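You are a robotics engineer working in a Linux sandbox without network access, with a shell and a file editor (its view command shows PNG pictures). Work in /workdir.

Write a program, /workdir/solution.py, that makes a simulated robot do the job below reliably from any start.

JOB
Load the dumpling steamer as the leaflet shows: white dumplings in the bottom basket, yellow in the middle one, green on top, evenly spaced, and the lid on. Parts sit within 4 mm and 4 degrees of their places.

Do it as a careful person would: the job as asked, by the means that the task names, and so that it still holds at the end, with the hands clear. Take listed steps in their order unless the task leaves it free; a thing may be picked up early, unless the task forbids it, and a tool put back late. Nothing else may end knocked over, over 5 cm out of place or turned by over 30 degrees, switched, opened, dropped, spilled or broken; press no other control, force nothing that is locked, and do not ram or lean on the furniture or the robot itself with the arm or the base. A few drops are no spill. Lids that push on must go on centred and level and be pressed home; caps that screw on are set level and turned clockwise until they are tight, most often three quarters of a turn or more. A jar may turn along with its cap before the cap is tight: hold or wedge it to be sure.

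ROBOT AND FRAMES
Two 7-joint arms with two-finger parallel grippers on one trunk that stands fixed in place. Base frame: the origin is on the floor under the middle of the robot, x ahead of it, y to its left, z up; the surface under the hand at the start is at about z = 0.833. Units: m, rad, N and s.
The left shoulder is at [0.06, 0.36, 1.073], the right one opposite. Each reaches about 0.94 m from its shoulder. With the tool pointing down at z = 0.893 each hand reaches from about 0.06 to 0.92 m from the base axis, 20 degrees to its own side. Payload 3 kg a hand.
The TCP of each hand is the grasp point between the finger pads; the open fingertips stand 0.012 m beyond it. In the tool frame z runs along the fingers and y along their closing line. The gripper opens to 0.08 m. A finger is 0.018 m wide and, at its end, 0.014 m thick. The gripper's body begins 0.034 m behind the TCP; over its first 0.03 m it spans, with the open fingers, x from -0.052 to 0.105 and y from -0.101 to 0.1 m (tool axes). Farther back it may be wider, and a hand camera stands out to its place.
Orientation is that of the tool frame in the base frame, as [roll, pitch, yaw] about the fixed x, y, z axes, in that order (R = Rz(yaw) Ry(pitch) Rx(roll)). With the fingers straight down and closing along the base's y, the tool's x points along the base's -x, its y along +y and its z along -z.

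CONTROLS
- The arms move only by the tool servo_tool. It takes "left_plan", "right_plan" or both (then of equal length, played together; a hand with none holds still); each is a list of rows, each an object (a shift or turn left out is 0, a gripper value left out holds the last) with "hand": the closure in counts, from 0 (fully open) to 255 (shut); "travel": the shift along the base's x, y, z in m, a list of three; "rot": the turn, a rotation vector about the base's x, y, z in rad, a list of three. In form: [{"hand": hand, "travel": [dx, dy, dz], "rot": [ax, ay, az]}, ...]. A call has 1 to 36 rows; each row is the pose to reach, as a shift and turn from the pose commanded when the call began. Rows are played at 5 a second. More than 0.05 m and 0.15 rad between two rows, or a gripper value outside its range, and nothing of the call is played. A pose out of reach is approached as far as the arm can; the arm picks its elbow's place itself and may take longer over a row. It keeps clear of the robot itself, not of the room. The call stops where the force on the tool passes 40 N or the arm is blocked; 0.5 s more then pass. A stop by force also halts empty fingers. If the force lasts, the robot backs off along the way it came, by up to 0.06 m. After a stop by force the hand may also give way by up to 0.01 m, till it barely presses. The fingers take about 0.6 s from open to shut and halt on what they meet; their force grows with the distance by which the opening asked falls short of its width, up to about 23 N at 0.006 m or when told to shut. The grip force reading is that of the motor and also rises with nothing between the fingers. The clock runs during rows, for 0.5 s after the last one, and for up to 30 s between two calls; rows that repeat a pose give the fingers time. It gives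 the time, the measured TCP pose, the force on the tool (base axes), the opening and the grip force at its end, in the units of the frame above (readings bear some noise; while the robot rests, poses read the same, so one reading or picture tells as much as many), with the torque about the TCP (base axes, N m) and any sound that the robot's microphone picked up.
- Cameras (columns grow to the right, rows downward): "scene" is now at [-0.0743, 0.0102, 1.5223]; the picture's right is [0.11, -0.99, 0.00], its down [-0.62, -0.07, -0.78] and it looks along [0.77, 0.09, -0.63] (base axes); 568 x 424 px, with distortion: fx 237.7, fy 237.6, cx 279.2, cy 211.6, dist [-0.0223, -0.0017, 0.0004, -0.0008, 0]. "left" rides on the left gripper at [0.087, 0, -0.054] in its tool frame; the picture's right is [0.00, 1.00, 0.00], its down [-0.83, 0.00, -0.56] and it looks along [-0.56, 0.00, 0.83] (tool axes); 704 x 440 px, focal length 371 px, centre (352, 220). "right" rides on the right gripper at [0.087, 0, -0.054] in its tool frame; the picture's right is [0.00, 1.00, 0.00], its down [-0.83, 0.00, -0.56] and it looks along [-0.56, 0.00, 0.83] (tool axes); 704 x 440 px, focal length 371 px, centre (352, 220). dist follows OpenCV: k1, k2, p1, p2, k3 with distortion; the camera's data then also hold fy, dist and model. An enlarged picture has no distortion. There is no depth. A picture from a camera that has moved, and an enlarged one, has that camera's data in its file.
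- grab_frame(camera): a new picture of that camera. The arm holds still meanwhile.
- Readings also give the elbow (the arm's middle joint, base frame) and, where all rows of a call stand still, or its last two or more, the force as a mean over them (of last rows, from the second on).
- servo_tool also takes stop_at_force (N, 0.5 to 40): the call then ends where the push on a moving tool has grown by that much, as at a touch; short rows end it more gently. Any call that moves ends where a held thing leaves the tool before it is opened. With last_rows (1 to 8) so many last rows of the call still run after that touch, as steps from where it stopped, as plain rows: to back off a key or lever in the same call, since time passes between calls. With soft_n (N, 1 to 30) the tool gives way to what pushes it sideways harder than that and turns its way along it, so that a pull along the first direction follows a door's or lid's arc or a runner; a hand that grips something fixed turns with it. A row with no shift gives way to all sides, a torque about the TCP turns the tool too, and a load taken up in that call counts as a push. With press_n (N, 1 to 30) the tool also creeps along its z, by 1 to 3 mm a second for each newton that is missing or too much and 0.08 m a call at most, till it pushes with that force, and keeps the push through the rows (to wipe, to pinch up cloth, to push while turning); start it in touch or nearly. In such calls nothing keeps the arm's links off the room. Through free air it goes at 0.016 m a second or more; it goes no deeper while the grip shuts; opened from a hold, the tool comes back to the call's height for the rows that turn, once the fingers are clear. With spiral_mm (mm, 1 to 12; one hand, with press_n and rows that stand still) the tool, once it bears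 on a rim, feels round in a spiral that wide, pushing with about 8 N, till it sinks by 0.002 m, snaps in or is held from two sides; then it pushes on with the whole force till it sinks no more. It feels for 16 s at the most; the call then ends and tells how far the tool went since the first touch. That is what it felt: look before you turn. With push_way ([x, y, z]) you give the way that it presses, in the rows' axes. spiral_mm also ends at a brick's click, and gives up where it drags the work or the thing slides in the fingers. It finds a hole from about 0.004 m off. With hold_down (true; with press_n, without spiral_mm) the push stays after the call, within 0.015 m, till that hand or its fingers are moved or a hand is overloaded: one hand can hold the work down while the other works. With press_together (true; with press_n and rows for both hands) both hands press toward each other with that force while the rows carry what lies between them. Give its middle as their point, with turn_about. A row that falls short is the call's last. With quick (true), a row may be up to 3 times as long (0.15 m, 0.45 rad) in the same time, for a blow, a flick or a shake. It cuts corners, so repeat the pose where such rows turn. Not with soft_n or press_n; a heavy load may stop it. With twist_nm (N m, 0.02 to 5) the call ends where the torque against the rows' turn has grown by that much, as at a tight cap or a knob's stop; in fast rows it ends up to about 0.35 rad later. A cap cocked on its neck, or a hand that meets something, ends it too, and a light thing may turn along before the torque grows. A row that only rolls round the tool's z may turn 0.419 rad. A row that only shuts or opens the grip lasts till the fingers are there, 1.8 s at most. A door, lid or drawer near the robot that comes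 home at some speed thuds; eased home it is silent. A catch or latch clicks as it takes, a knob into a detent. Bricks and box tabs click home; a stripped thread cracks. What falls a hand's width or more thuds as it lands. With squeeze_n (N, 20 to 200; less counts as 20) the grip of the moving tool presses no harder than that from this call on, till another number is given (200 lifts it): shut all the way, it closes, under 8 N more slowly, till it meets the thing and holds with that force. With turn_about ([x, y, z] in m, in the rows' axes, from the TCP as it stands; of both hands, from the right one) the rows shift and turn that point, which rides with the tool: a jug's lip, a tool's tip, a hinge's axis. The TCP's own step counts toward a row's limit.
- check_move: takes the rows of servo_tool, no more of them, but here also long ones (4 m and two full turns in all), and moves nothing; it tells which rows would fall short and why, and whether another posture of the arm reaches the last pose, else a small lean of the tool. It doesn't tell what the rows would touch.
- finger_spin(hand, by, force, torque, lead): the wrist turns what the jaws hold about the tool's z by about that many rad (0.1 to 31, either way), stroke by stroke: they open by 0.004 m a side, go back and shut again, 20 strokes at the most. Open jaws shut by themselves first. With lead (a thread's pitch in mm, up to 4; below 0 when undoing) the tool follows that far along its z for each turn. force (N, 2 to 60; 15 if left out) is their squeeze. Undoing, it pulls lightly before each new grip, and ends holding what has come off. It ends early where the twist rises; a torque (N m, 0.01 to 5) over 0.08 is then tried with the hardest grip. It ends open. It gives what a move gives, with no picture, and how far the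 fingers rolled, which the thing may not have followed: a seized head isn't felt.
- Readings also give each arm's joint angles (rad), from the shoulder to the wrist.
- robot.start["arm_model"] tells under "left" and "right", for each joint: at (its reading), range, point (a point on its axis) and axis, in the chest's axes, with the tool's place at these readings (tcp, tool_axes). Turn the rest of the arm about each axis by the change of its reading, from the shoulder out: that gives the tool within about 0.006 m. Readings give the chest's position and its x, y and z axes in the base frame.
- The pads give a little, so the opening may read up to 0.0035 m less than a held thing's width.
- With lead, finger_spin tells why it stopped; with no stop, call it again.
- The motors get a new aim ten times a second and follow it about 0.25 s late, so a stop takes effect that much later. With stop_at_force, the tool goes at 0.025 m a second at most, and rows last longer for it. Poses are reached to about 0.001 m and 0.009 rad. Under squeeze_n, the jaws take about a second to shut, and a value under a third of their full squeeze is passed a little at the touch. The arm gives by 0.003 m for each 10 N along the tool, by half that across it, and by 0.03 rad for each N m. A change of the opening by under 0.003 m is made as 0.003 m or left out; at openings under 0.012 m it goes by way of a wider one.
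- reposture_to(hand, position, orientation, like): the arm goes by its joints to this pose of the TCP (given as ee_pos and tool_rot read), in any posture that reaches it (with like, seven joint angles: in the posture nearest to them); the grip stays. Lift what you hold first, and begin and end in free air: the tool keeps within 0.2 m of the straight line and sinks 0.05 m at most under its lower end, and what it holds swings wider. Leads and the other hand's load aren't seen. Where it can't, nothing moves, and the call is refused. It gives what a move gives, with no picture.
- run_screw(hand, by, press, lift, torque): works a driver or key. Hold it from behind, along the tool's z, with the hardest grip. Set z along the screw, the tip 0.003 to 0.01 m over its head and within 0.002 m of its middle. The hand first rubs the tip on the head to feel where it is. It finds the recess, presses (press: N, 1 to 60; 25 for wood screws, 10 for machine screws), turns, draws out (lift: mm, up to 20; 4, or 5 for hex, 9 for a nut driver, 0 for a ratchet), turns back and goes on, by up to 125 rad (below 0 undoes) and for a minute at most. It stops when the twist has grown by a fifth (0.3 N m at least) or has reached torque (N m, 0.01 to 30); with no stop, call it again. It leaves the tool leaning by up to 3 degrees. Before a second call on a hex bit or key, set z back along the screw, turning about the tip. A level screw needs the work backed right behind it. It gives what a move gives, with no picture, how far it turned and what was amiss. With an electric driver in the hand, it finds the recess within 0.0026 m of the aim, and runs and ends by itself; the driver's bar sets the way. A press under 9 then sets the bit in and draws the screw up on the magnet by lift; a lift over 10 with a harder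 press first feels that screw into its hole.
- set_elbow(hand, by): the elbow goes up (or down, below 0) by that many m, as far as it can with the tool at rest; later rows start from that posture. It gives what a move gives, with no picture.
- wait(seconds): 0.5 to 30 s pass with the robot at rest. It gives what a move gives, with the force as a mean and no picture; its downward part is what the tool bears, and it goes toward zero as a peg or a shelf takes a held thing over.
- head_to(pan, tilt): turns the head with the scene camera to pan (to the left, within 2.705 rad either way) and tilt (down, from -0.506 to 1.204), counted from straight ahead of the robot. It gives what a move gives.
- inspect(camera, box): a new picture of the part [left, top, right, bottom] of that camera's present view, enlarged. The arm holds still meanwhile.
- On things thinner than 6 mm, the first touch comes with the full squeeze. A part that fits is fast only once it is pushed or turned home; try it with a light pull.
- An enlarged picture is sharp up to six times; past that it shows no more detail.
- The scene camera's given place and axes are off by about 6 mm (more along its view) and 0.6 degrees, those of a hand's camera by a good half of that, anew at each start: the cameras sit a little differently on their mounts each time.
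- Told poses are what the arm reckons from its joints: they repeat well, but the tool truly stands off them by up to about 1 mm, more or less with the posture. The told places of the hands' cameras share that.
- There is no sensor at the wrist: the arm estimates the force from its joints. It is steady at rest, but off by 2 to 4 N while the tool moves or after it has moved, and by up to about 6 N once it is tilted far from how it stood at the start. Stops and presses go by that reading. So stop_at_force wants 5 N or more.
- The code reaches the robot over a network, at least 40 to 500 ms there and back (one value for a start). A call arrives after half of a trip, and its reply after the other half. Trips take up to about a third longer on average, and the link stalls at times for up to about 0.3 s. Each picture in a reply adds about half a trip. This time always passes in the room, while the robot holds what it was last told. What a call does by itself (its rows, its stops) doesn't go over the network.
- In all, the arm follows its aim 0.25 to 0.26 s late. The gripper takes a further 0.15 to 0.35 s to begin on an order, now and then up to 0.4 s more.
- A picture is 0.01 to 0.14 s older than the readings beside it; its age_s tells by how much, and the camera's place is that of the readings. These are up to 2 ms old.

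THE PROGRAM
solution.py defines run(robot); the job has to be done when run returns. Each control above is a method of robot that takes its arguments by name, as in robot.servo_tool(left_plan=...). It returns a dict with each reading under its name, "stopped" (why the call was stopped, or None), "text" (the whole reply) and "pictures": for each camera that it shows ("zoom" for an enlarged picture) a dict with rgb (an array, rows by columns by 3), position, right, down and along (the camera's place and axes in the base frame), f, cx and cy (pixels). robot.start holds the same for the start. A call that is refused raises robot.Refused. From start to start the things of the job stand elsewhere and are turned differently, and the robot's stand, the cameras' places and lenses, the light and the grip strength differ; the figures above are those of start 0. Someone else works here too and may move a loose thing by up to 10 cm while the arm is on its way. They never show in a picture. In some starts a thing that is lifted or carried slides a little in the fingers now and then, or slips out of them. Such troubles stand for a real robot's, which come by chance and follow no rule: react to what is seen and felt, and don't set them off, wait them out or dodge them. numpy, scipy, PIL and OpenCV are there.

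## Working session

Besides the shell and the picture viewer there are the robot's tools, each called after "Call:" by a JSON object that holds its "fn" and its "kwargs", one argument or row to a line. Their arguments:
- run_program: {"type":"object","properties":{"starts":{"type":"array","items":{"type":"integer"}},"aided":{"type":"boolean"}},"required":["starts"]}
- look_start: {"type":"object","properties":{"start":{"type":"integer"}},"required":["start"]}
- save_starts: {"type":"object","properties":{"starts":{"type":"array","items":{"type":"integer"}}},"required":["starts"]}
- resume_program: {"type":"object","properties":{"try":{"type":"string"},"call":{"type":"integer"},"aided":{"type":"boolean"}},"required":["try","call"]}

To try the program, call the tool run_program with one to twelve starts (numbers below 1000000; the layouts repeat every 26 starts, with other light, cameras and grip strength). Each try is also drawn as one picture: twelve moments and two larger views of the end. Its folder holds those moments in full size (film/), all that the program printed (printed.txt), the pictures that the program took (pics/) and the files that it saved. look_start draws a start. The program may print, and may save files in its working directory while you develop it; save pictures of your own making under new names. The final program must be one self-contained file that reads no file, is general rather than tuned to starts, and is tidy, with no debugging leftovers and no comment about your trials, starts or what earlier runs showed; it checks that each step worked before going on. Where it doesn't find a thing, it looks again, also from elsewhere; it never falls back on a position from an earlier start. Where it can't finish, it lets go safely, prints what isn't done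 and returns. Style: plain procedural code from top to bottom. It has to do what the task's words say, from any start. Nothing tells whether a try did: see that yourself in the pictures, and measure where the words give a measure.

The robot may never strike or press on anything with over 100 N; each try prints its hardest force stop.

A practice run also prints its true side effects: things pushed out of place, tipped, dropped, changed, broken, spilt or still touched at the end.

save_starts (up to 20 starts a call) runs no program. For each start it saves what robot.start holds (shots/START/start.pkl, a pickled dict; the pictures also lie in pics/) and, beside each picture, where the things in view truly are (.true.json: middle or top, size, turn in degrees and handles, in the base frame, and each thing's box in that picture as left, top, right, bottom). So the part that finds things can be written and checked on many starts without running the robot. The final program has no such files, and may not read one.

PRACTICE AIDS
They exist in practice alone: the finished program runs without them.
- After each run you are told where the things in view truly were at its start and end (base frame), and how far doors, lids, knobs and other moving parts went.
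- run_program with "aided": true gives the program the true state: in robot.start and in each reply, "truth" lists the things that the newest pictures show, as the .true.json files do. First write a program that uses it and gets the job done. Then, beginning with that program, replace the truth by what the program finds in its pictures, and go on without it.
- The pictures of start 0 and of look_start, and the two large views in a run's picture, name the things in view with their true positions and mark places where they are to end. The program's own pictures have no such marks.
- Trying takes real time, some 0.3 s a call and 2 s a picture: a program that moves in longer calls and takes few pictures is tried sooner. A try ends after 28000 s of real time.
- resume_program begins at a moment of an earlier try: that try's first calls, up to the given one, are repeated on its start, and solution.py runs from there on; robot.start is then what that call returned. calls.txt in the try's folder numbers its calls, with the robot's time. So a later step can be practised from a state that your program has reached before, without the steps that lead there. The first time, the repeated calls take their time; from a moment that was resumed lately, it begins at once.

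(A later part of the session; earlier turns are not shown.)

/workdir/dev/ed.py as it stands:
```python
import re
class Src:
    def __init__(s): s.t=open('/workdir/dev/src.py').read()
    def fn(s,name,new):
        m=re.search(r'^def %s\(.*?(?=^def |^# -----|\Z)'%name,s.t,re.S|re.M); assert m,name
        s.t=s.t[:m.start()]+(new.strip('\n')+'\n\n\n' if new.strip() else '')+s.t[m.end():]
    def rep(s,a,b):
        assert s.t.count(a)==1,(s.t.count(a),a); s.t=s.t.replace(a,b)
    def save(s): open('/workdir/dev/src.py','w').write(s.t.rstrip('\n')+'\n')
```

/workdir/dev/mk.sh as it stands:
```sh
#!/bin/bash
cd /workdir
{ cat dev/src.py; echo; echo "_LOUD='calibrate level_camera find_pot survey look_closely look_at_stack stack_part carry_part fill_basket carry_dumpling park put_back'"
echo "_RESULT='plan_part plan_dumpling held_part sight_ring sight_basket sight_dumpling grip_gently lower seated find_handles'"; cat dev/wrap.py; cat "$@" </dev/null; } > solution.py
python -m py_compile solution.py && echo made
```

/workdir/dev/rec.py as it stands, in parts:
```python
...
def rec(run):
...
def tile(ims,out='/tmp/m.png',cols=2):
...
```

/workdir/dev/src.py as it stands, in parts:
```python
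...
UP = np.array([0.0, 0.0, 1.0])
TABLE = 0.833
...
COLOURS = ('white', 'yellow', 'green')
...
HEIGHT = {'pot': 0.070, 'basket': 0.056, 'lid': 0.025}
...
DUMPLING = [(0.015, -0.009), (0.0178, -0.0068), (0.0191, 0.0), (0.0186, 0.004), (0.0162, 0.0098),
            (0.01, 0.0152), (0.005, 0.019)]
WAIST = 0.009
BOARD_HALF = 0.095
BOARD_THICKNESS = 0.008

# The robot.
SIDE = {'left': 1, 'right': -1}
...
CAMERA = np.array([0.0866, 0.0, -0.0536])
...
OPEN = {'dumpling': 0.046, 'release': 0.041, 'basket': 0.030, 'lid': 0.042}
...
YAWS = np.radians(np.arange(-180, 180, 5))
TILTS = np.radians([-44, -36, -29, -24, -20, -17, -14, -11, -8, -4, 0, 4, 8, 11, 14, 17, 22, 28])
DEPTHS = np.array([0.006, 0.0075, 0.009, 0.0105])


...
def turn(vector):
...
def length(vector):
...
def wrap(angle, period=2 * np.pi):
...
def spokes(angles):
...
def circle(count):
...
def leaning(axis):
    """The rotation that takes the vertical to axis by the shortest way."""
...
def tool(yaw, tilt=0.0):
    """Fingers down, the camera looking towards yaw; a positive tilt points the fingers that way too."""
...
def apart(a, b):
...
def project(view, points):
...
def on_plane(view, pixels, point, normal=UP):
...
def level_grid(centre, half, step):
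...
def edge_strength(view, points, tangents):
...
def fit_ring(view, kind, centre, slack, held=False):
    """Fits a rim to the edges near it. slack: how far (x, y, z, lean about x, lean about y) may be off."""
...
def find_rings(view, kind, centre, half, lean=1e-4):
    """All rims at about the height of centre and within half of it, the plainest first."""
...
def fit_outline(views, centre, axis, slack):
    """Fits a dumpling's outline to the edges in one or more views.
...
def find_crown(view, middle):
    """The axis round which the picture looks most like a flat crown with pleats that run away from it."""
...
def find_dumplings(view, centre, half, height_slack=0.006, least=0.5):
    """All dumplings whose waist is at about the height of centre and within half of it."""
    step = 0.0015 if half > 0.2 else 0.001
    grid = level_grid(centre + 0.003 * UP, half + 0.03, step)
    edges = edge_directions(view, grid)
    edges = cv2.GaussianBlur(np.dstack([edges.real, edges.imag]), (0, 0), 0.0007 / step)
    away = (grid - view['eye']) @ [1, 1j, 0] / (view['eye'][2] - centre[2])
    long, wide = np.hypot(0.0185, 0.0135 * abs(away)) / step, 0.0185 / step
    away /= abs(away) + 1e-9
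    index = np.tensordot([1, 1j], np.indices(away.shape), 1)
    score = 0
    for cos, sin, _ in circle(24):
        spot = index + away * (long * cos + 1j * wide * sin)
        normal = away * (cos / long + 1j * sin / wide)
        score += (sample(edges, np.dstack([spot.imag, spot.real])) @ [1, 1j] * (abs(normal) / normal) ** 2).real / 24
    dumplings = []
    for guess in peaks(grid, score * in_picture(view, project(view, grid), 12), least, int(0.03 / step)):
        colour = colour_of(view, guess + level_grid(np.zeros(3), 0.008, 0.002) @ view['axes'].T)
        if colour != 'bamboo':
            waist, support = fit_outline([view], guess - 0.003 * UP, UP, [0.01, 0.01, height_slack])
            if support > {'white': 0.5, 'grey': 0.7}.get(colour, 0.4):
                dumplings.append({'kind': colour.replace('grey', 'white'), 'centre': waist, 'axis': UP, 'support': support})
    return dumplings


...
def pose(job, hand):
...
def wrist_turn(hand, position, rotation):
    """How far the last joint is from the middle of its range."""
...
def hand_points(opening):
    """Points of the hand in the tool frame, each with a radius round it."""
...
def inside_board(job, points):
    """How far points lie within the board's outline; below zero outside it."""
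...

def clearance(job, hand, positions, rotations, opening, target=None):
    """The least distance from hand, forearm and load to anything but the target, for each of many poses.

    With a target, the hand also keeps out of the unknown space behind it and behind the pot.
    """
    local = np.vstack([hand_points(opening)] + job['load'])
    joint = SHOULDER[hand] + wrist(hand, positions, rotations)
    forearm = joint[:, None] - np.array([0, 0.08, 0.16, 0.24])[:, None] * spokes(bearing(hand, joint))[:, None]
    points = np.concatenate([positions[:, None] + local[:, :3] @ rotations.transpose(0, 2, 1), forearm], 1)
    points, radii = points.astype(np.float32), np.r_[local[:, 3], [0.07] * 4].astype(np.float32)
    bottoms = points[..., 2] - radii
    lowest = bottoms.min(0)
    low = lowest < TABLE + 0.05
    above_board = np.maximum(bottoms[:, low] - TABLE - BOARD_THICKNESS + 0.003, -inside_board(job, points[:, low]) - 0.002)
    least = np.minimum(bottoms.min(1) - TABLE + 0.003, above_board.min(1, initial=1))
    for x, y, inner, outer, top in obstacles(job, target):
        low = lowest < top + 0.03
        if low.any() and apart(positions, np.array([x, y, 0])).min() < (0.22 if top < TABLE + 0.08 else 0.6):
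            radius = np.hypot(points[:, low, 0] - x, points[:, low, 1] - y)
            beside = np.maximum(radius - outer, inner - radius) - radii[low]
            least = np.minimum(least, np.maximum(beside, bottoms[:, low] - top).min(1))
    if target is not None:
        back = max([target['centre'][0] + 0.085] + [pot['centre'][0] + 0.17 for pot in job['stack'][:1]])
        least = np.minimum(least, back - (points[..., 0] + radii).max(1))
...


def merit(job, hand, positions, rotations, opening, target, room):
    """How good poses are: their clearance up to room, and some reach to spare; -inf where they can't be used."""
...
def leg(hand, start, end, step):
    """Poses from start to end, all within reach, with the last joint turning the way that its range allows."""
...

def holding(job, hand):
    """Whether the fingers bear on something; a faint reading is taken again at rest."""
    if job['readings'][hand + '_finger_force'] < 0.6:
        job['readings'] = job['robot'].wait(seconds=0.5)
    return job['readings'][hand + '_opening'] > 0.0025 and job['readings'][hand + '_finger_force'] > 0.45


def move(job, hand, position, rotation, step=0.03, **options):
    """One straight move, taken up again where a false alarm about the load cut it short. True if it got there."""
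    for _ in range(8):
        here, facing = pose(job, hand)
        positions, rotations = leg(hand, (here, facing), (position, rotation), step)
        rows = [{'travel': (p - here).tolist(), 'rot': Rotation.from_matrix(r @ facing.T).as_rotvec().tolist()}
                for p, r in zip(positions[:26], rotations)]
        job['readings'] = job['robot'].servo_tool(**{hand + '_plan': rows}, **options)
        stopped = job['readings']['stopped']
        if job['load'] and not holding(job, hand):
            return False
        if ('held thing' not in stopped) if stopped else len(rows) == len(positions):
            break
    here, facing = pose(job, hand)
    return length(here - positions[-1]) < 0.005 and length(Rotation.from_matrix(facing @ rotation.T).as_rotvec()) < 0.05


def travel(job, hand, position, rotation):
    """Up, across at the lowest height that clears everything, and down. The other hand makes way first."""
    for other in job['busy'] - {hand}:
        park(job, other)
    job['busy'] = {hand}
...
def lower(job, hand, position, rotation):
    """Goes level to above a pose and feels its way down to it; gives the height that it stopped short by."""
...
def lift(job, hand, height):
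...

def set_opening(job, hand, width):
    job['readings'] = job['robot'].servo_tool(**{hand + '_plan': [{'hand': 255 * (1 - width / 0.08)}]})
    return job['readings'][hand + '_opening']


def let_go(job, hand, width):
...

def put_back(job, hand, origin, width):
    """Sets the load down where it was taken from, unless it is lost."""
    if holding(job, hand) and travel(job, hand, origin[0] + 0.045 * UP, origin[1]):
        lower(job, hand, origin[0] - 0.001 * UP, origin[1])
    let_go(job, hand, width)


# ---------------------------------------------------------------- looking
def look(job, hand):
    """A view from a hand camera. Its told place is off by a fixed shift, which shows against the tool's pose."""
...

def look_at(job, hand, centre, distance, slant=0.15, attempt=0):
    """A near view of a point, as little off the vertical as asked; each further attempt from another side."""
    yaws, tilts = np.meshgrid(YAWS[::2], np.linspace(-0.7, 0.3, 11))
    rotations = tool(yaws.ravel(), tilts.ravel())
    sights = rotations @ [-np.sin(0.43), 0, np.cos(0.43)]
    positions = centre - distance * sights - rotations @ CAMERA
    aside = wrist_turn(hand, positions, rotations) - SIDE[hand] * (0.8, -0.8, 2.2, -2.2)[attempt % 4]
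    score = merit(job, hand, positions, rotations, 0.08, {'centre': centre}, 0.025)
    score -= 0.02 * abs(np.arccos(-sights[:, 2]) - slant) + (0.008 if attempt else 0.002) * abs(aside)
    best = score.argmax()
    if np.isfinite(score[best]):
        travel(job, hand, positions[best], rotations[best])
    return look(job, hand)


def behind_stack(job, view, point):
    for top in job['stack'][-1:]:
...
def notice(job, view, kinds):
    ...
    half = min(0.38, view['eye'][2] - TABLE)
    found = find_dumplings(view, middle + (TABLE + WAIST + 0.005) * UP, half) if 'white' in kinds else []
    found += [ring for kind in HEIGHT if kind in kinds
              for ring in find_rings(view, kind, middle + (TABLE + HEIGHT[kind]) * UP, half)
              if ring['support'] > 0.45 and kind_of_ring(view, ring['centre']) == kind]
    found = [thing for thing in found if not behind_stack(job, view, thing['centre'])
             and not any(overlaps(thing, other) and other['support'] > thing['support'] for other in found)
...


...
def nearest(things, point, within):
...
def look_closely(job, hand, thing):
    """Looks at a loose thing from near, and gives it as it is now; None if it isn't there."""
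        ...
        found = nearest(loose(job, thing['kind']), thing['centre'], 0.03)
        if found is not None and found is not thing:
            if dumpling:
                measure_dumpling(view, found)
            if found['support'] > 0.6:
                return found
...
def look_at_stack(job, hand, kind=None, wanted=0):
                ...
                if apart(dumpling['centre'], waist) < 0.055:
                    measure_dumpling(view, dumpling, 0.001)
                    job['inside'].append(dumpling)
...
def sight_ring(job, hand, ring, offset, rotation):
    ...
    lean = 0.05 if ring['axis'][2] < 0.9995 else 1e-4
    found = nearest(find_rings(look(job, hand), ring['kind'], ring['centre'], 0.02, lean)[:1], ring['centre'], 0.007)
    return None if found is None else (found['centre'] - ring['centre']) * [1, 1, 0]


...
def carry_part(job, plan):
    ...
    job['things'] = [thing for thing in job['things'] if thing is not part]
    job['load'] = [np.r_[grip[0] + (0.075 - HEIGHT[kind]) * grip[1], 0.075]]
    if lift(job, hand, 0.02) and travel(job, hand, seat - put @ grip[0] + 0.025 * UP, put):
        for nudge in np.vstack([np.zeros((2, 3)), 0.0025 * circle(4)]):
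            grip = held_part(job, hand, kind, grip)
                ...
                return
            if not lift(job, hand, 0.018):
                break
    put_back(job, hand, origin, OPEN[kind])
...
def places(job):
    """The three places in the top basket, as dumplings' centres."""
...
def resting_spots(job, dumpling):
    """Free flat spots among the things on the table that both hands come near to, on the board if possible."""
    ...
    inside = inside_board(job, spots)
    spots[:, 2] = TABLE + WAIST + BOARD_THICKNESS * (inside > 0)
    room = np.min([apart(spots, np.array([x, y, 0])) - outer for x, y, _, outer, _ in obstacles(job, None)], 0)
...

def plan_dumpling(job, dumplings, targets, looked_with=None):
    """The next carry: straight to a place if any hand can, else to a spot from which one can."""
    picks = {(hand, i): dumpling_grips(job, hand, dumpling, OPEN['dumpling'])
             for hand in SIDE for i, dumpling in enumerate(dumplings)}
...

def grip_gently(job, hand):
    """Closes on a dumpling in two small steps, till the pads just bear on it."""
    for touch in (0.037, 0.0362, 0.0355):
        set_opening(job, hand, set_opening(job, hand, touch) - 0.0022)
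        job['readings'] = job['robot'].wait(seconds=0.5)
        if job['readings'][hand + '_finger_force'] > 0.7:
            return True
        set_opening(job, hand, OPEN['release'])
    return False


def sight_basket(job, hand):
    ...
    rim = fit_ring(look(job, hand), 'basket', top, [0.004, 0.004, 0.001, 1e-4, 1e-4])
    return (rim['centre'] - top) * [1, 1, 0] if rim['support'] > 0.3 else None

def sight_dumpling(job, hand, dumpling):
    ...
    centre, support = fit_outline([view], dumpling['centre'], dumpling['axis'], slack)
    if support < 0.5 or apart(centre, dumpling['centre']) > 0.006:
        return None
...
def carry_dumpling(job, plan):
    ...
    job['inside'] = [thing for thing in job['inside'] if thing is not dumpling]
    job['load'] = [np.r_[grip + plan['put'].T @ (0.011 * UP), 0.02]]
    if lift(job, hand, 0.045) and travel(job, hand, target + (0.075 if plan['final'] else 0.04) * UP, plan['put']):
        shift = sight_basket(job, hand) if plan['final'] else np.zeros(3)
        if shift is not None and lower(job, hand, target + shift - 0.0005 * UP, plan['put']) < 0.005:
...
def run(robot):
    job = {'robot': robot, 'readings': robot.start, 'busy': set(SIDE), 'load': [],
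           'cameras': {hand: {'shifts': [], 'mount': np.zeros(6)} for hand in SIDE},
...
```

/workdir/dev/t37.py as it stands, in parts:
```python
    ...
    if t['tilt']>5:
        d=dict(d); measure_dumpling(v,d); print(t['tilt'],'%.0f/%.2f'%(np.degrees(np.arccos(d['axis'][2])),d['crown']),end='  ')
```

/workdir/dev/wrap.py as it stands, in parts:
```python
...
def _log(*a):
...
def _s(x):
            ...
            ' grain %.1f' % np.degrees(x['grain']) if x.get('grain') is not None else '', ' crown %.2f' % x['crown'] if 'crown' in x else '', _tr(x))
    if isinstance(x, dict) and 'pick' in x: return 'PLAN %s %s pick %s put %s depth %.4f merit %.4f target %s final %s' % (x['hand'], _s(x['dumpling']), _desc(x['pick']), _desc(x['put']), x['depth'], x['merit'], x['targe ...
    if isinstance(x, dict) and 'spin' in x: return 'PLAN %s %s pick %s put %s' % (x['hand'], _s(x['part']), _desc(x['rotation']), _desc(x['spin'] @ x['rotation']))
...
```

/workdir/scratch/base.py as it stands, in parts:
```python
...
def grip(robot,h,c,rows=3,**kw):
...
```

View /tmp/m.png

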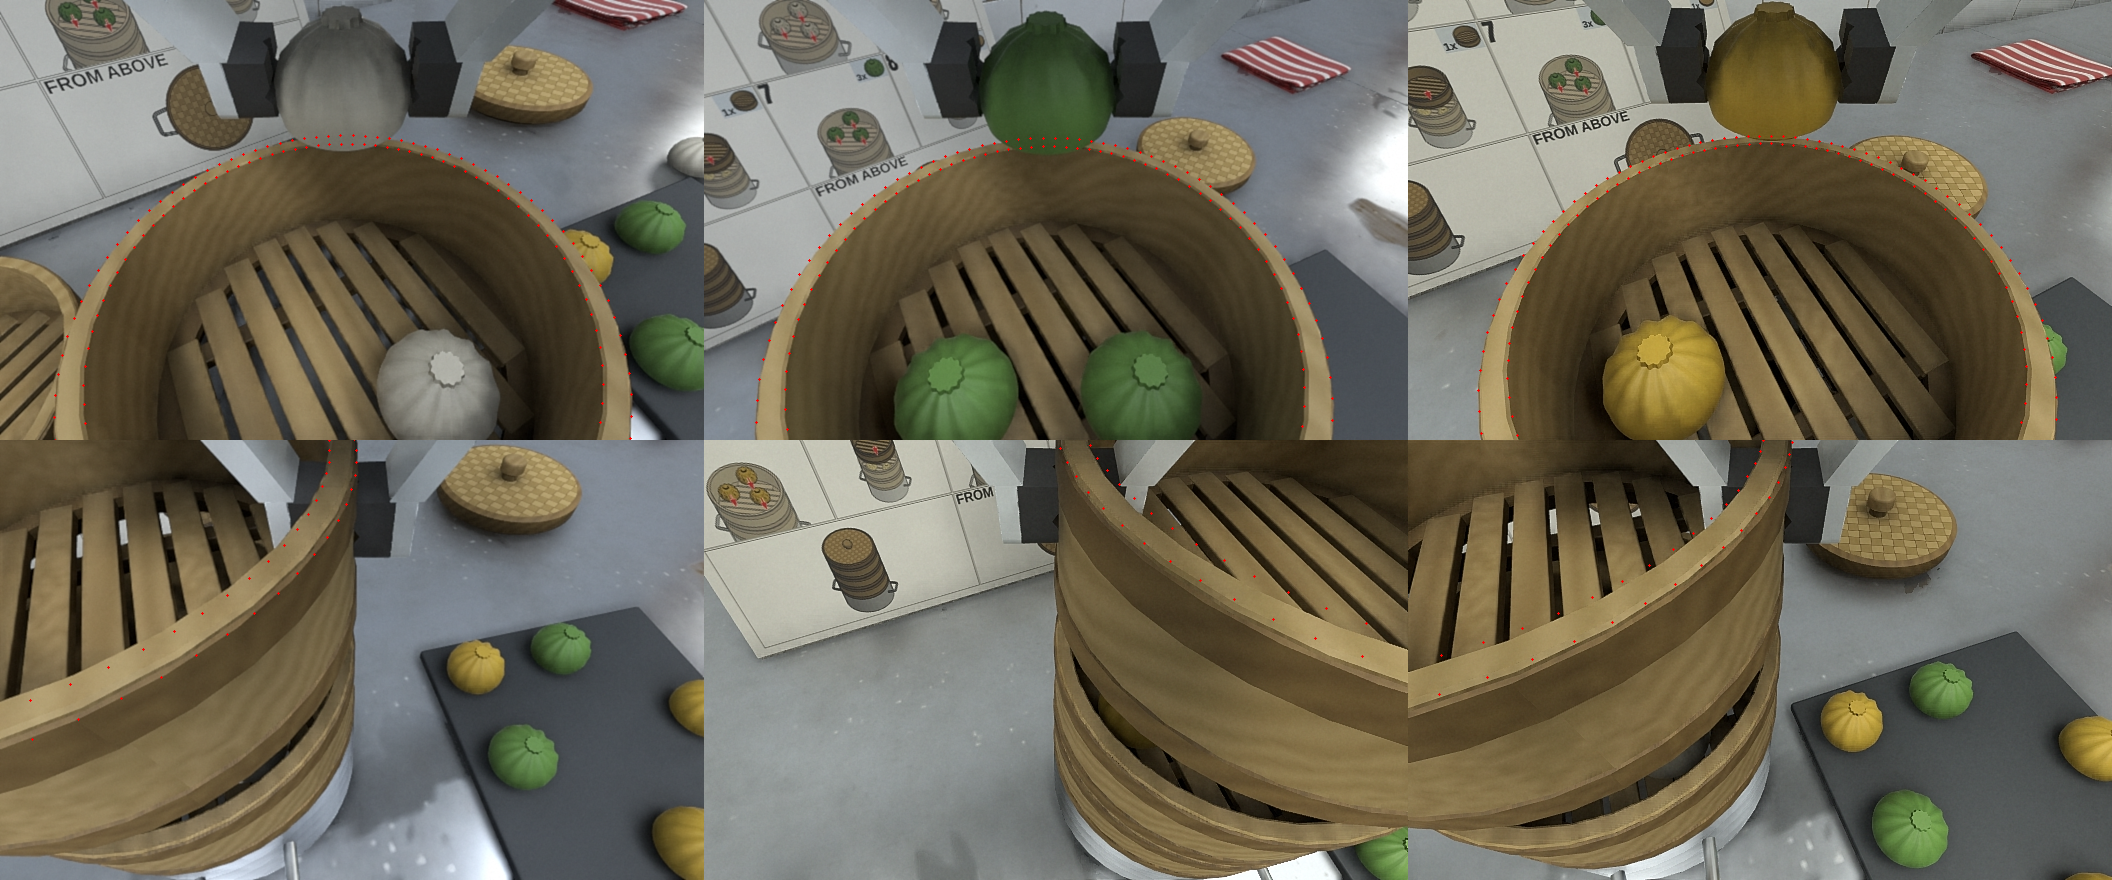

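```bash
cd /workdir/dev && python - <<'E'
from ed import Src
s=Src()
s.rep("WAIST = 0.009\n","WAIST = 0.009\nLYING_WAIST = 0.019\nLYING_TILTS = np.radians([87, 139, 179])\n")
s.rep("DEPTHS = np.array([0.006, 0.0075, 0.009, 0.0105])","DEPTHS = np.array([0.006, 0.0075, 0.009, 0.0105])\nRIGHTING_TILTS = np.radians(np.arange(-56, 36, 7))")
s.fn('measure_dumpling','''
def find_lie(view, middle, floor):
    """The centre and axis of a dumpling that has toppled: its outline shows, and its pleats or the rim of its base."""
    axes = np.concatenate([np.sin(tilt) * circle(48) + np.cos(tilt) * UP for tilt in LYING_TILTS])
    centres = on_plane(view, project(view, middle - 0.003 * axes), (floor + LYING_WAIST) * UP)
    out, up = circle(36) @ leaning(axes).transpose(0, 2, 1), axes[:, None]
    rings = [centres[:, None] + radius * out + height * up for radius, height in DUMPLING]
    body = np.concatenate(rings, 1)
    extent = project(view, body) @ circle(36)[:, :2].T
    outline = np.take_along_axis(body, extent.argmax(1)[..., None], 1)
    on_side = up[..., 2] > -0.5
    rim_seen = ~on_side & ((extent.max(1)[:, None] - extent[:, 36:72]).min(-1) > 4)
    pleats_seen = on_side & (out @ (view['eye'] - middle) > 0.3 * length(view['eye'] - middle))
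    shifts, scores = level_grid(np.zeros(3), 0.0035, 0.0007).reshape(-1, 3), []
    for shift in shifts:
        def edges(points, tangents, faint=0.01):
            power = edge_strength(view, points + shift, tangents)
            return power / (power + faint)
        rim = edges(rings[1], np.cross(up, out)) - 0.33
        pleats = edges(rings[4], out - 1.3 * up) - edges(rings[4], np.cross(up, out)) - 0.1
        inner = (0.5 * rim * rim_seen + pleats * pleats_seen).sum(1) / ((rim_seen | pleats_seen).sum(1) + 2)
        scores.append(edges(outline, np.roll(circle(36), 9, 0) @ view['axes'].T, 0.03).mean(1) + inner)
    i, j = np.unravel_index(np.argmax(scores), np.shape(scores))
    return centres[j] + shifts[i], axes[j]


def measure_dumpling(view, dumpling, floor, height_slack):
    """Adds the axis to a dumpling that is seen from near, and fits its centre anew."""
    centre, axis = dumpling['centre'], UP
    for _ in range(2):
        middle = centre + 0.0025 * axis
        axis, crown = find_crown(view, middle)
        axis = UP if axis[2] > np.cos(0.16) else axis
        centre, support = fit_outline([view], middle - 0.0025 * axis, axis, [0.01, 0.01, height_slack])
    if crown < (0.25 if axis[2] > 0.9 else 0.42):
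        centre, axis = find_lie(view, dumpling['centre'] + 0.003 * UP, floor)
        centre, support = fit_outline([view], centre, axis, [0.01, 0.01, 0.001])
    dumpling.update(centre=centre, axis=axis, support=support, crown=crown, view=view)
''')
s.rep("support > {'white': 0.5, 'grey': 0.7}.get(colour, 0.4)","support > {'white': 0.55, 'grey': 0.72}.get(colour, 0.45)")
s.rep('''def clearance(job''','''def surface(job, points):
    """The height of the table or the board at these places."""
    return TABLE + BOARD_THICKNESS * (inside_board(job, points) > 0)


def clearance(job''')
s.rep("local = np.vstack([hand_points(opening)] + job['load'])","local = np.vstack([hand_points(opening)] + ([job['load']['ball']] if job['load'] else []))")
s.fn('holding','''
def holding(job, hand):
    """Whether the load is still there: a basket or lid keeps the fingers apart, a dumpling is seen between them."""
    load, (here, facing) = job['load'], pose(job, hand)
    if load['kind'] not in COLOURS:
        return job['readings'][hand + '_opening'] > 0.0025
    view = look(job, hand)
    return any(fit_outline([view], here + facing @ load['centre'] - sag * UP, facing @ load['axis'], 0.003)[1] > 0.37
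               for sag in (0.0, 0.006))
''')
s.fn('move','''
def move(job, hand, position, rotation, step=0.03, **options):
    """One straight move, taken up again where a false alarm about the load cut it short. True if it got there."""
    for _ in range(8):
        here, facing = pose(job, hand)
        positions, rotations = leg(hand, (here, facing), (position, rotation), step)
        rows = [{'travel': (p - here).tolist(), 'rot': Rotation.from_matrix(r @ facing.T).as_rotvec().tolist()}
                for p, r in zip(positions[:26], rotations)]
        try:
            job['readings'] = job['robot'].servo_tool(**{hand + '_plan': rows}, **options)
        except job['robot'].Refused:
            return False
        stopped = job['readings']['stopped'] or ''
        if 'held thing' in stopped:
            if job['load'] and not holding(job, hand):
                return False
        elif stopped or len(rows) == len(positions):
            break
    here, facing = pose(job, hand)
    return length(here - positions[-1]) < 0.005 and length(Rotation.from_matrix(facing @ rotation.T).as_rotvec()) < 0.05
''')
s.rep("""    set_opening(job, hand, width)
    job['load'] = []
""","""    set_opening(job, hand, width)
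    job['load'] = None
""")
s.rep("'busy': set(SIDE), 'load': [],","'busy': set(SIDE), 'load': None,")
s.fn('put_back','''
def put_back(job, hand, origin, width):
    """Sets the load down where it was taken from; if it seems lost, the fingers open just above that place."""
    if travel(job, hand, origin[0] + 0.05 * UP, origin[1]) and holding(job, hand):
        lower(job, hand, origin[0] - 0.001 * UP, origin[1])
    let_go(job, hand, width)
''')
s.fn('look_at','''
def look_at(job, hand, centre, distance, slant=0.15, attempt=0):
    """A near view of a point, by this hand or else the other; each further attempt is from another side."""
    yaws, tilts = np.meshgrid(YAWS[::2], np.linspace(-0.7, 0.3, 11))
    rotations = tool(yaws.ravel(), tilts.ravel())
    sights = rotations @ [-np.sin(0.43), 0, np.cos(0.43)]
    positions = centre - distance * sights - rotations @ CAMERA
    for hand in sorted(SIDE, key=lambda side: side != hand):
        aside = wrist_turn(hand, positions, rotations) - SIDE[hand] * (0.8, -0.8, 2.2, -2.2)[attempt % 4]
        score = merit(job, hand, positions, rotations, 0.08, {'centre': centre}, 0.025)
        score -= 0.02 * abs(np.arccos(-sights[:, 2]) - slant) + (0.008 if attempt else 0.002) * abs(aside)
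        best = score.argmax()
        if np.isfinite(score[best]) and travel(job, hand, positions[best], rotations[best]):
            break
    return look(job, hand)
''')
s.rep("""    found = find_dumplings(view, middle + (TABLE + WAIST + 0.005) * UP, half) if 'white' in kinds else []
""","""    found = find_dumplings(view, middle + (TABLE + WAIST + 0.005) * UP, half) if 'white' in kinds else []
    for dumpling in found:
        height = max(dumpling['centre'][2], surface(job, dumpling['centre']) + WAIST)
        dumpling['centre'] = on_plane(view, project(view, dumpling['centre']), height * UP)
""")
s.rep("""        if found is not None and found is not thing:
            if dumpling:
                measure_dumpling(view, found)
""","""        if found is not None and found is not thing and length(found['centre'] - view['eye']) < 0.3:
            if dumpling:
                measure_dumpling(view, found, surface(job, found['centre']), 0.006)
""")
s.rep("if found['support'] > 0.6:","if found['support'] > (0.5 if dumpling else 0.6):")
s.rep("measure_dumpling(view, dumpling, 0.001)","measure_dumpling(view, dumpling, waist[2] - WAIST, 0.001)")
s.rep("""    found = nearest(find_rings(look(job, hand), ring['kind'], ring['centre'], 0.02, lean)[:1], ring['centre'], 0.007)
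    return None if found is None else (found['centre'] - ring['centre']) * [1, 1, 0]
""","""    found = fit_ring(look(job, hand), ring['kind'], ring['centre'], [0.02, 0.02, 0.005, lean, lean])
    there = found['support'] > 0.42 and apart(found['centre'], ring['centre']) < 0.007
    return (found['centre'] - ring['centre']) * [1, 1, 0] if there else None
""")
s.rep("job['load'] = [np.r_[grip[0] + (0.075 - HEIGHT[kind]) * grip[1], 0.075]]","job['load'] = {'kind': kind, 'ball': np.r_[grip[0] + (0.075 - HEIGHT[kind]) * grip[1], 0.075]}")
s.rep("""    if lift(job, hand, 0.02) and travel(job, hand, seat - put @ grip[0] + 0.025 * UP, put):
""","""    if lift(job, hand, 0.02) and holding(job, hand) and travel(job, hand, seat - put @ grip[0] + 0.025 * UP, put):
""")
s.rep("            if not lift(job, hand, 0.018):\n","            if not (lift(job, hand, 0.018) and holding(job, hand)):\n")
s.rep("spots[:, 2] = TABLE + WAIST + BOARD_THICKNESS * (inside > 0)","spots[:, 2] = surface(job, spots) + WAIST")
s.rep('''def plan_dumpling(job, dumplings, targets, looked_with=None):
    """The next carry: straight to a place if any hand can, else to a spot from which one can."""
''','''def plan_righting(job, dumpling):
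    """A carry to a free spot that rolls a toppled dumpling towards upright, as far as the hand can tilt."""
    yaws, tilts = (a.ravel() for a in np.meshgrid(YAWS, RIGHTING_TILTS))
    rotations = tool(yaws, tilts)
    offsets = -DEPTHS[0] * rotations[..., 2]
    askew = abs(rotations[..., 1] @ dumpling['axis'])
    lean = np.arctan2(spokes(yaws) @ dumpling['axis'], dumpling['axis'][2])
    remaining = abs(wrap((lean + tilts)[:, None] - tilts))
    best, plan = -np.inf, None
    for hand in SIDE:
        picks = merit(job, hand, dumpling['centre'] + offsets, rotations, OPEN['dumpling'], dumpling, 0.004)
        picks = np.where(askew < 0.35, picks - 0.04 * askew, -np.inf)
        for spot in resting_spots(job, dumpling) if np.isfinite(picks.max()) else ():
            target = spot + (LYING_WAIST - WAIST) * UP
            puts = merit(job, hand, target + offsets, rotations, OPEN['dumpling'], {'centre': target}, 0.008)
            leeway = np.tile(np.isfinite(puts).reshape(-1, len(YAWS)).mean(0), len(RIGHTING_TILTS))
            score = picks[:, None] + puts + 0.007 * leeway - 0.02 * remaining.clip(0.4)
            if score.max() > best:
                best, (i, j) = score.max(), np.unravel_index(score.argmax(), score.shape)
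                plan = {'hand': hand, 'dumpling': dumpling, 'pick': rotations[i], 'put': rotations[j],
                        'depth': DEPTHS[0], 'target': target, 'final': False}
    return plan


def plan_dumpling(job, dumplings, targets, looked_with=None):
    """The next carry: straight to a place if any hand can, else to a spot from which one can."""
    if dumplings[0]['axis'][2] < 0.65:
        return plan_righting(job, dumplings[0])
''')
s.fn('grip_gently','''
def grip_gently(job, hand):
    """Closes on a dumpling in two steps: to just short of it, then by the least step that the fingers make."""
    for _ in range(4):
        opening = set_opening(job, hand, 0.0376)
        if 0.037 < opening < 0.0385:
            set_opening(job, hand, opening - 0.0022)
            return True
        set_opening(job, hand, OPEN['release'])
    return False
''')
s.rep("if rim['support'] > 0.3 else None","if rim['support'] > 0.42 else None")
s.rep("    if support < 0.5 or apart(centre, dumpling['centre']) > 0.006:","    if support < 0.45 or apart(centre, dumpling['centre']) > 0.006:")
s.rep("""    job['load'] = [np.r_[grip + plan['put'].T @ (0.011 * UP), 0.02]]
    if lift(job, hand, 0.045) and travel(job, hand, target + (0.075 if plan['final'] else 0.04) * UP, plan['put']):
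""","""    axis = plan['pick'].T @ dumpling['axis']
    job['load'] = {'kind': dumpling['kind'], 'centre': grip, 'axis': axis, 'ball': np.r_[grip + 0.011 * axis, 0.02]}
    above = target + (0.075 if plan['final'] else 0.04) * UP
    if lift(job, hand, 0.045) and holding(job, hand) and travel(job, hand, above, plan['put']) and holding(job, hand):
""")
s.save()
w=open('wrap.py').read()
w=w.replace("x['depth'], x['merit'],","x['depth'], x.get('merit', 0),")
open('wrap.py','w').write(w)
m=open('mk.sh').read().replace("grip_gently lower","grip_gently holding lower"); open('mk.sh','w').write(m)
E
export OMP_NUM_THREADS=1 OPENBLAS_NUM_THREADS=1; cat > t38.py <<'E'
from t23 import *
import time
S=pickle.load(open('t29.pkl','rb')); bad=0
for i,v,t,d in S:
    c=np.array(t['centre'])
    if t['tilt']>5:
        d=dict(d); t0=time.time(); measure_dumpling(v,d,TABLE+0.008*(t['foot_top_z'][0]>0.837),0.006); a=d['axis']
        print(i,t['tilt'],'-> %.0f az %.0f sup %.2f'%(np.degrees(np.arccos(a[2])),np.degrees(np.arctan2(a[1],a[0])),d['support']),np.round((d['centre']+0.005*a-c)*1e3,1),'%.1fs'%(time.time()-t0))
E
python t38.py
# the reading of the first closing step, by what was asked
python - <<'E'
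import glob,pickle,numpy as np
a=[];b=[]
for f in glob.glob('/workdir/runs/01[89]_*/rec.pkl'):
    R=[r for r in pickle.load(open(f,'rb')) if r['name']=='servo_tool']
    for r,q in zip(R,R[1:]):
        (k,rows),=[(k,v) for k,v in r['kw'].items() if k.endswith('plan')]
        if 'hand' in rows[0] and abs(0.08*(1-rows[0]['hand']/255)-0.0376)<1e-4: a.append((r['out'][k[:-4]+'opening']*1e3,q['out'][k[:-4]+'opening']*1e3))
print(np.round(sorted(a),1).tolist())
E
```

```text
019_0:60 138 -> 139 az -8 sup 0.88 [ 0.2 -1.4  0.4] 0.8s
019_0:63 138 -> 139 az 0 sup 0.87 [ 0.3 -1.5  0.3] 0.6s
019_0:66 138 -> 139 az 37 sup 0.66 [-0.4 -0.2 -0. ] 0.6s
019_0:69 138 -> 139 az 37 sup 0.54 [-0.4 -0.4  0.1] 0.6s
019_0:72 138 -> 139 az -135 sup 0.80 [-0.7 -1.3 -0.3] 0.6s
019_0:75 138 -> 139 az -143 sup 0.89 [-0.8 -1.2 -0.2] 0.6s
019_0:78 138 -> 139 az 0 sup 0.88 [ 0.4 -1.3  0.2] 0.6s
019_0:81 138 -> 139 az -8 sup 0.84 [ 0.1 -1.7  0.3] 0.6s
019_3:62 138 -> 139 az -135 sup 0.91 [-0.5  0.1  0.1] 0.7s
019_3:65 138 -> 139 az -135 sup 0.88 [-0.2  0.4  0.2] 0.6s
019_5:60 138 -> 179 az 150 sup 0.92 [ 0.   3.8 -1.3] 0.7s
019_5:63 138 -> 139 az -98 sup 0.97 [-0.5  0.1 -0.4] 0.7s
019_7:60 137 -> 139 az 105 sup 0.86 [-0.6  0.8 -0.5] 0.6s
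019_12:60 87 -> 87 az 150 sup 0.69 [-0.1 -0.2 -0.8] 0.6s
019_12:63 87 -> 87 az 142 sup 0.81 [ 0.4  0.1 -0.8] 0.6s
019_12:64 87 -> 87 az 142 sup 0.80 [ 0.2  0.2 -0.6] 0.6s
019_12:65 87 -> 87 az 165 sup 0.69 [ 0.3 -2.1 -0.7] 0.6s
019_12:67 138 -> 179 az 105 sup 0.72 [ 2.1  2.  -1.7] 0.6s
019_12:70 138 -> 139 az -143 sup 0.82 [-0.8 -0.4 -0.8] 0.6s
019_12:73 180 -> 179 az 120 sup 0.97 [ 0.   0.  -0.6] 0.6s
019_12:76 180 -> 179 az 37 sup 0.93 [ 0.4  0.2 -0.9] 0.6s
019_13:60 138 -> 139 az 60 sup 0.95 [-1.   0.4 -0.4] 0.6s
019_13:63 138 -> 139 az 60 sup 0.92 [-1.   0.5 -0.5] 0.6s
019_13:66 138 -> 139 az 45 sup 0.72 [ 0.6 -1.  -6.2] 0.6s
019_13:69 138 -> 139 az 45 sup 0.71 [ 1.  -1.6 -6.3] 0.7s
019_13:71 138 -> 139 az -30 sup 0.94 [-1.4  0.4 -0.2] 0.6s
019_13:74 138 -> 139 az -38 sup 0.96 [-1.4 -0.  -0.6] 0.5s
019_13:77 138 -> 139 az 60 sup 0.86 [-1.2  0.4 -0.6] 0.5s
019_13:80 138 -> 139 az 60 sup 0.89 [-1.   0.2 -0.7] 0.5s
017_11:120 22 -> 19 az -99 sup 0.86 [-0.5  0.3  0. ] 0.1s
017_16:122 27 -> 26 az -99 sup 0.94 [0.7 0.3 0.3] 0.1s
[[37.2, 34.7], [37.2, 34.7], [37.2, 34.9], [37.2, 34.9], [37.2, 35.0], [37.2, 35.0], [37.3, 34.5], [37.3, 34.5], [37.3, 34.6], [37.4, 34.5], [37.4, 34.7], [37.4, 34.8], [37.5, 35.0], [37.6, 34.9], [37.6, 35.2], [37.8, 35.0], [37.8, 35.3], [37.8, 35.3], [37.8, 35.3], [37.9, 34.9], [37.9, 35.3], [37.9, 35.4], [38.0, 35.2], [38.0, 35.2], [38.0, 35.3], [38.0, 35.3], [38.0, 35.3], [38.1, 35.2], [38.1, 35.2], [38.1, 35.3]]
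```

```bash
cd /workdir/dev && python - <<'E'
from ed import Src
s=Src()
s.rep("extent[:, 36:72]).min(-1) > 4)","extent[:, 36:72]).min(-1) > 5)")
s.rep('''def look_closely(job, hand, thing):
    """Looks at a loose thing from near, and gives it as it is now; None if it isn't there."""
    dumpling = thing['kind'] in COLOURS
    for attempt in range(2):
        view = look_at(job, hand, thing['centre'], 0.16 if dumpling else 0.22, 0.15 + 0.25 * attempt, attempt)
''','''def look_closely(job, hand, thing, failures):
    """Looks at a loose thing from near, after a failure from elsewhere; gives it as it is now, or None if it is gone."""
    dumpling = thing['kind'] in COLOURS
    for attempt in (failures, failures + 1):
        view = look_at(job, hand, thing['centre'], 0.16 if dumpling else 0.22, 0.15 + 0.25 * (attempt % 2), attempt)
''')
s.rep("""    for _ in range(8):
        if len(job['stack']) < count:""","""    for failures in range(8):
        if len(job['stack']) < count:""")
s.rep("look_closely(job, plan['hand'], plan['part'])","look_closely(job, plan['hand'], plan['part'], failures)")
s.rep("    corrections, outdated = 0, True\n    for _ in range(18):","    corrections, failures, outdated = 0, 0, True\n    for _ in range(24):")
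s.rep("look_closely(job, hand, plan['dumpling'])","look_closely(job, hand, plan['dumpling'], failures)")
s.rep("""        placed = bool(plan) and carry_dumpling(job, plan) and plan['final']
        outdated = not placed
""","""        carried = bool(plan) and carry_dumpling(job, plan)
        placed = carried and plan['final']
        failures, outdated = 0 if carried else failures + 1, not placed
""")
s.save()
E
cat > x3.py <<'E'


_X = {'drops': 0, 'calls': 0, 'armed': True}
_holding, _stack_part, _carry = holding, stack_part, carry_dumpling
def stack_part(job, kind):
    _X['calls'] += 1
    return _X['calls'] == 1 and _stack_part(job, kind)
def carry_dumpling(job, plan):
    r = _carry(job, plan)
    if r and plan['final']: _X['armed'] = True
    T = [t for t in job['robot'].grab_frame(camera=plan['hand'])['truth'] if 'white' in t['name']]
    _log('      WHITE', [(t['centre'], t['tilt']) for t in T])
    return r
def holding(job, hand):
    if job['load']['kind'] == 'white' and _X['armed'] and _X['drops'] < 3:
        _X['armed'] = False; _X['drops'] += 1
        here, facing = pose(job, hand); pot = job['stack'][0]['centre']
        spot = np.array([0.70, pot[1] - 0.17 - 0.02 * _X['drops'], 0.945])
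        travel(job, hand, spot, turn([0.1, 0.15, 0]) @ facing)
        set_opening(job, hand, 0.046); set_opening(job, hand, 0.035); _log('DROPPED')
    return _holding(job, hand)
E
./mk.sh dev/x3.py
```

```text
made
```

Call:
{"fn": "run_program", "kwargs": {
  "starts": [0,12,5],
  "aided": true
}}

```text
start 0: the program ran to its end; ended at 448 s after 240 calls; force stops 0; side effects: none; picture: runs/021_start0/film.png
truly, at the start (base frame, m): bamboo basket middle [0.665, 0.23, 0.861], turned -90.0 degrees; white dumpling middle [0.625, 0.011, 0.847], turned 100.0 degrees; white dumpling middle [0.666, -0.122, 0.855], turned -50.0 degrees; white dumpling middle [0.732, -0.188, 0.855], turned -10.0 degrees; bamboo basket middle [0.84, 0.23, 0.861], turned -55.0 degrees; yellow dumpling middle [0.6, -0.122, 0.855], turned -90.0 degrees; yellow dumpling middle [0.666, -0.188, 0.855], turned -50.0 degrees; yellow dumpling middle [0.732, -0.056, 0.855], turned -10.0 degrees; bamboo basket middle [0.743, 0.385, 0.861], turned -22.0 degrees; green dumpling middle [0.6, -0.188, 0.855], turned -90.0 degrees; green dumpling middle [0.666, -0.056, 0.855], turned -50.0 degrees; green dumpling middle [0.732, -0.122, 0.855], turned -10.0 degrees; bamboo lid middle [0.912, -0.176, 0.854], turned 155.0 degrees; dumpling board middle [0.666, -0.122, 0.837], turned -90.0 degrees; steamer pot middle [0.76, 0.065, 0.868], turned 0.0 degrees
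truly, at the end (base frame, m): bamboo basket middle [0.76, 0.065, 0.924], turned 1.0 degrees; white dumpling middle [0.76, 0.099, 0.921], turned -19.0 degrees; white dumpling middle [0.79, 0.048, 0.921], turned -53.0 degrees; bamboo basket middle [0.84, 0.23, 0.861], turned -55.0 degrees; yellow dumpling middle [0.6, -0.122, 0.855], turned -90.0 degrees; yellow dumpling middle [0.666, -0.188, 0.855], turned -50.0 degrees; yellow dumpling middle [0.732, -0.056, 0.855], turned -10.0 degrees; bamboo basket middle [0.743, 0.385, 0.861], turned -22.0 degrees; green dumpling middle [0.6, -0.188, 0.855], turned -90.0 degrees; green dumpling middle [0.666, -0.056, 0.855], turned -50.0 degrees; green dumpling middle [0.732, -0.122, 0.855], turned -10.0 degrees; bamboo lid middle [0.912, -0.176, 0.854], turned 155.0 degrees
Not done: basket, yellow, basket, green, lid
calls 240 time 447.5 cpu 27

start 12: the program ran to its end; ended at 429 s after 256 calls; force stops 0; side effects: none; picture: runs/021_start12/film.png
truly, at the start (base frame, m): bamboo basket middle [0.665, 0.23, 0.861], turned -90.0 degrees; white dumpling middle [0.591, -0.071, 0.855], turned 111.0 degrees; white dumpling middle [0.678, -0.147, 0.855], turned -47.0 degrees; white dumpling middle [0.747, -0.21, 0.855], turned -7.0 degrees; bamboo basket middle [0.84, 0.23, 0.861], turned -55.0 degrees; yellow dumpling middle [0.612, -0.15, 0.855], turned -87.0 degrees; yellow dumpling middle [0.681, -0.213, 0.855], turned -47.0 degrees; yellow dumpling middle [0.741, -0.078, 0.855], turned -7.0 degrees; bamboo basket middle [0.732, 0.388, 0.861], turned -21.0 degrees; green dumpling middle [0.615, -0.216, 0.855], turned -87.0 degrees; green dumpling middle [0.675, -0.081, 0.855], turned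 -47.0 degrees; green dumpling middle [0.744, -0.144, 0.855], turned -7.0 degrees; bamboo lid middle [0.897, -0.153, 0.854], turned -15.0 degrees; steamer pot middle [0.76, 0.065, 0.868], turned 0.0 degrees; dumpling board middle [0.678, -0.147, 0.837], turned -87.0 degrees
truly, at the end (base frame, m): bamboo basket middle [0.76, 0.064, 0.924], turned -1.0 degrees; white dumpling middle [0.759, 0.099, 0.921], turned 38.0 degrees; white dumpling middle [0.789, 0.048, 0.921], turned -38.0 degrees; white dumpling middle [0.731, 0.046, 0.921], turned -121.0 degrees; bamboo basket middle [0.84, 0.23, 0.861], turned -55.0 degrees; yellow dumpling middle [0.612, -0.15, 0.855], turned -87.0 degrees; yellow dumpling middle [0.681, -0.213, 0.855], turned -47.0 degrees; yellow dumpling middle [0.741, -0.078, 0.855], turned -7.0 degrees; bamboo basket middle [0.732, 0.388, 0.861], turned -21.0 degrees; green dumpling middle [0.615, -0.216, 0.855], turned -87.0 degrees; green dumpling middle [0.674, -0.078, 0.855], turned -46.0 degrees; green dumpling middle [0.744, -0.144, 0.855], turned -7.0 degrees; bamboo lid middle [0.897, -0.153, 0.854], turned -15.0 degrees
Not done: basket, yellow, basket, green, lid
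calls 256 time 428.9 cpu 27

start 5: the program ran to its end; ended at 494 s after 240 calls; force stops 0; side effects: none; picture: runs/021_start5/film.png
truly, at the start (base frame, m): bamboo basket middle [0.665, 0.33, 0.861], turned -90.0 degrees; white dumpling middle [0.612, 0.01, 0.855], turned -83.0 degrees; white dumpling middle [0.686, -0.048, 0.855], turned -43.0 degrees; white dumpling middle [0.76, -0.105, 0.855], turned -3.0 degrees; bamboo basket middle [0.84, 0.33, 0.861], turned -55.0 degrees; yellow dumpling middle [0.62, -0.056, 0.855], turned -83.0 degrees; yellow dumpling middle [0.694, -0.113, 0.855], turned -43.0 degrees; yellow dumpling middle [0.744, 0.026, 0.855], turned -3.0 degrees; bamboo basket middle [0.801, 0.49, 0.861], turned -20.0 degrees; green dumpling middle [0.629, -0.121, 0.855], turned -83.0 degrees; green dumpling middle [0.678, 0.018, 0.855], turned -43.0 degrees; green dumpling middle [0.752, -0.04, 0.855], turned -3.0 degrees; bamboo lid middle [0.905, -0.101, 0.854], turned -69.0 degrees; dumpling board middle [0.686, -0.048, 0.837], turned -83.0 degrees; steamer pot middle [0.76, 0.165, 0.868], turned 0.0 degrees
truly, at the end (base frame, m): bamboo basket middle [0.76, 0.164, 0.924], turned 0.0 degrees; white dumpling middle [0.73, 0.147, 0.921], turned -22.0 degrees; white dumpling middle [0.76, 0.199, 0.921], turned -160.0 degrees; white dumpling middle [0.79, 0.147, 0.921], turned 72.0 degrees; bamboo basket middle [0.84, 0.33, 0.861], turned -55.0 degrees; yellow dumpling middle [0.621, -0.056, 0.855], turned -83.0 degrees; yellow dumpling middle [0.694, -0.113, 0.855], turned -43.0 degrees; yellow dumpling middle [0.744, 0.026, 0.855], turned -3.0 degrees; bamboo basket middle [0.801, 0.49, 0.861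], turned -20.0 degrees; green dumpling middle [0.629, -0.121, 0.855], turned -83.0 degrees; green dumpling middle [0.678, 0.018, 0.855], turned -43.0 degrees; green dumpling middle [0.752, -0.04, 0.855], turned -3.0 degrees; bamboo lid middle [0.905, -0.101, 0.854], turned -69.0 degrees
Not done: basket, yellow, basket, green, lid
calls 240 time 493.6 cpu 28
```

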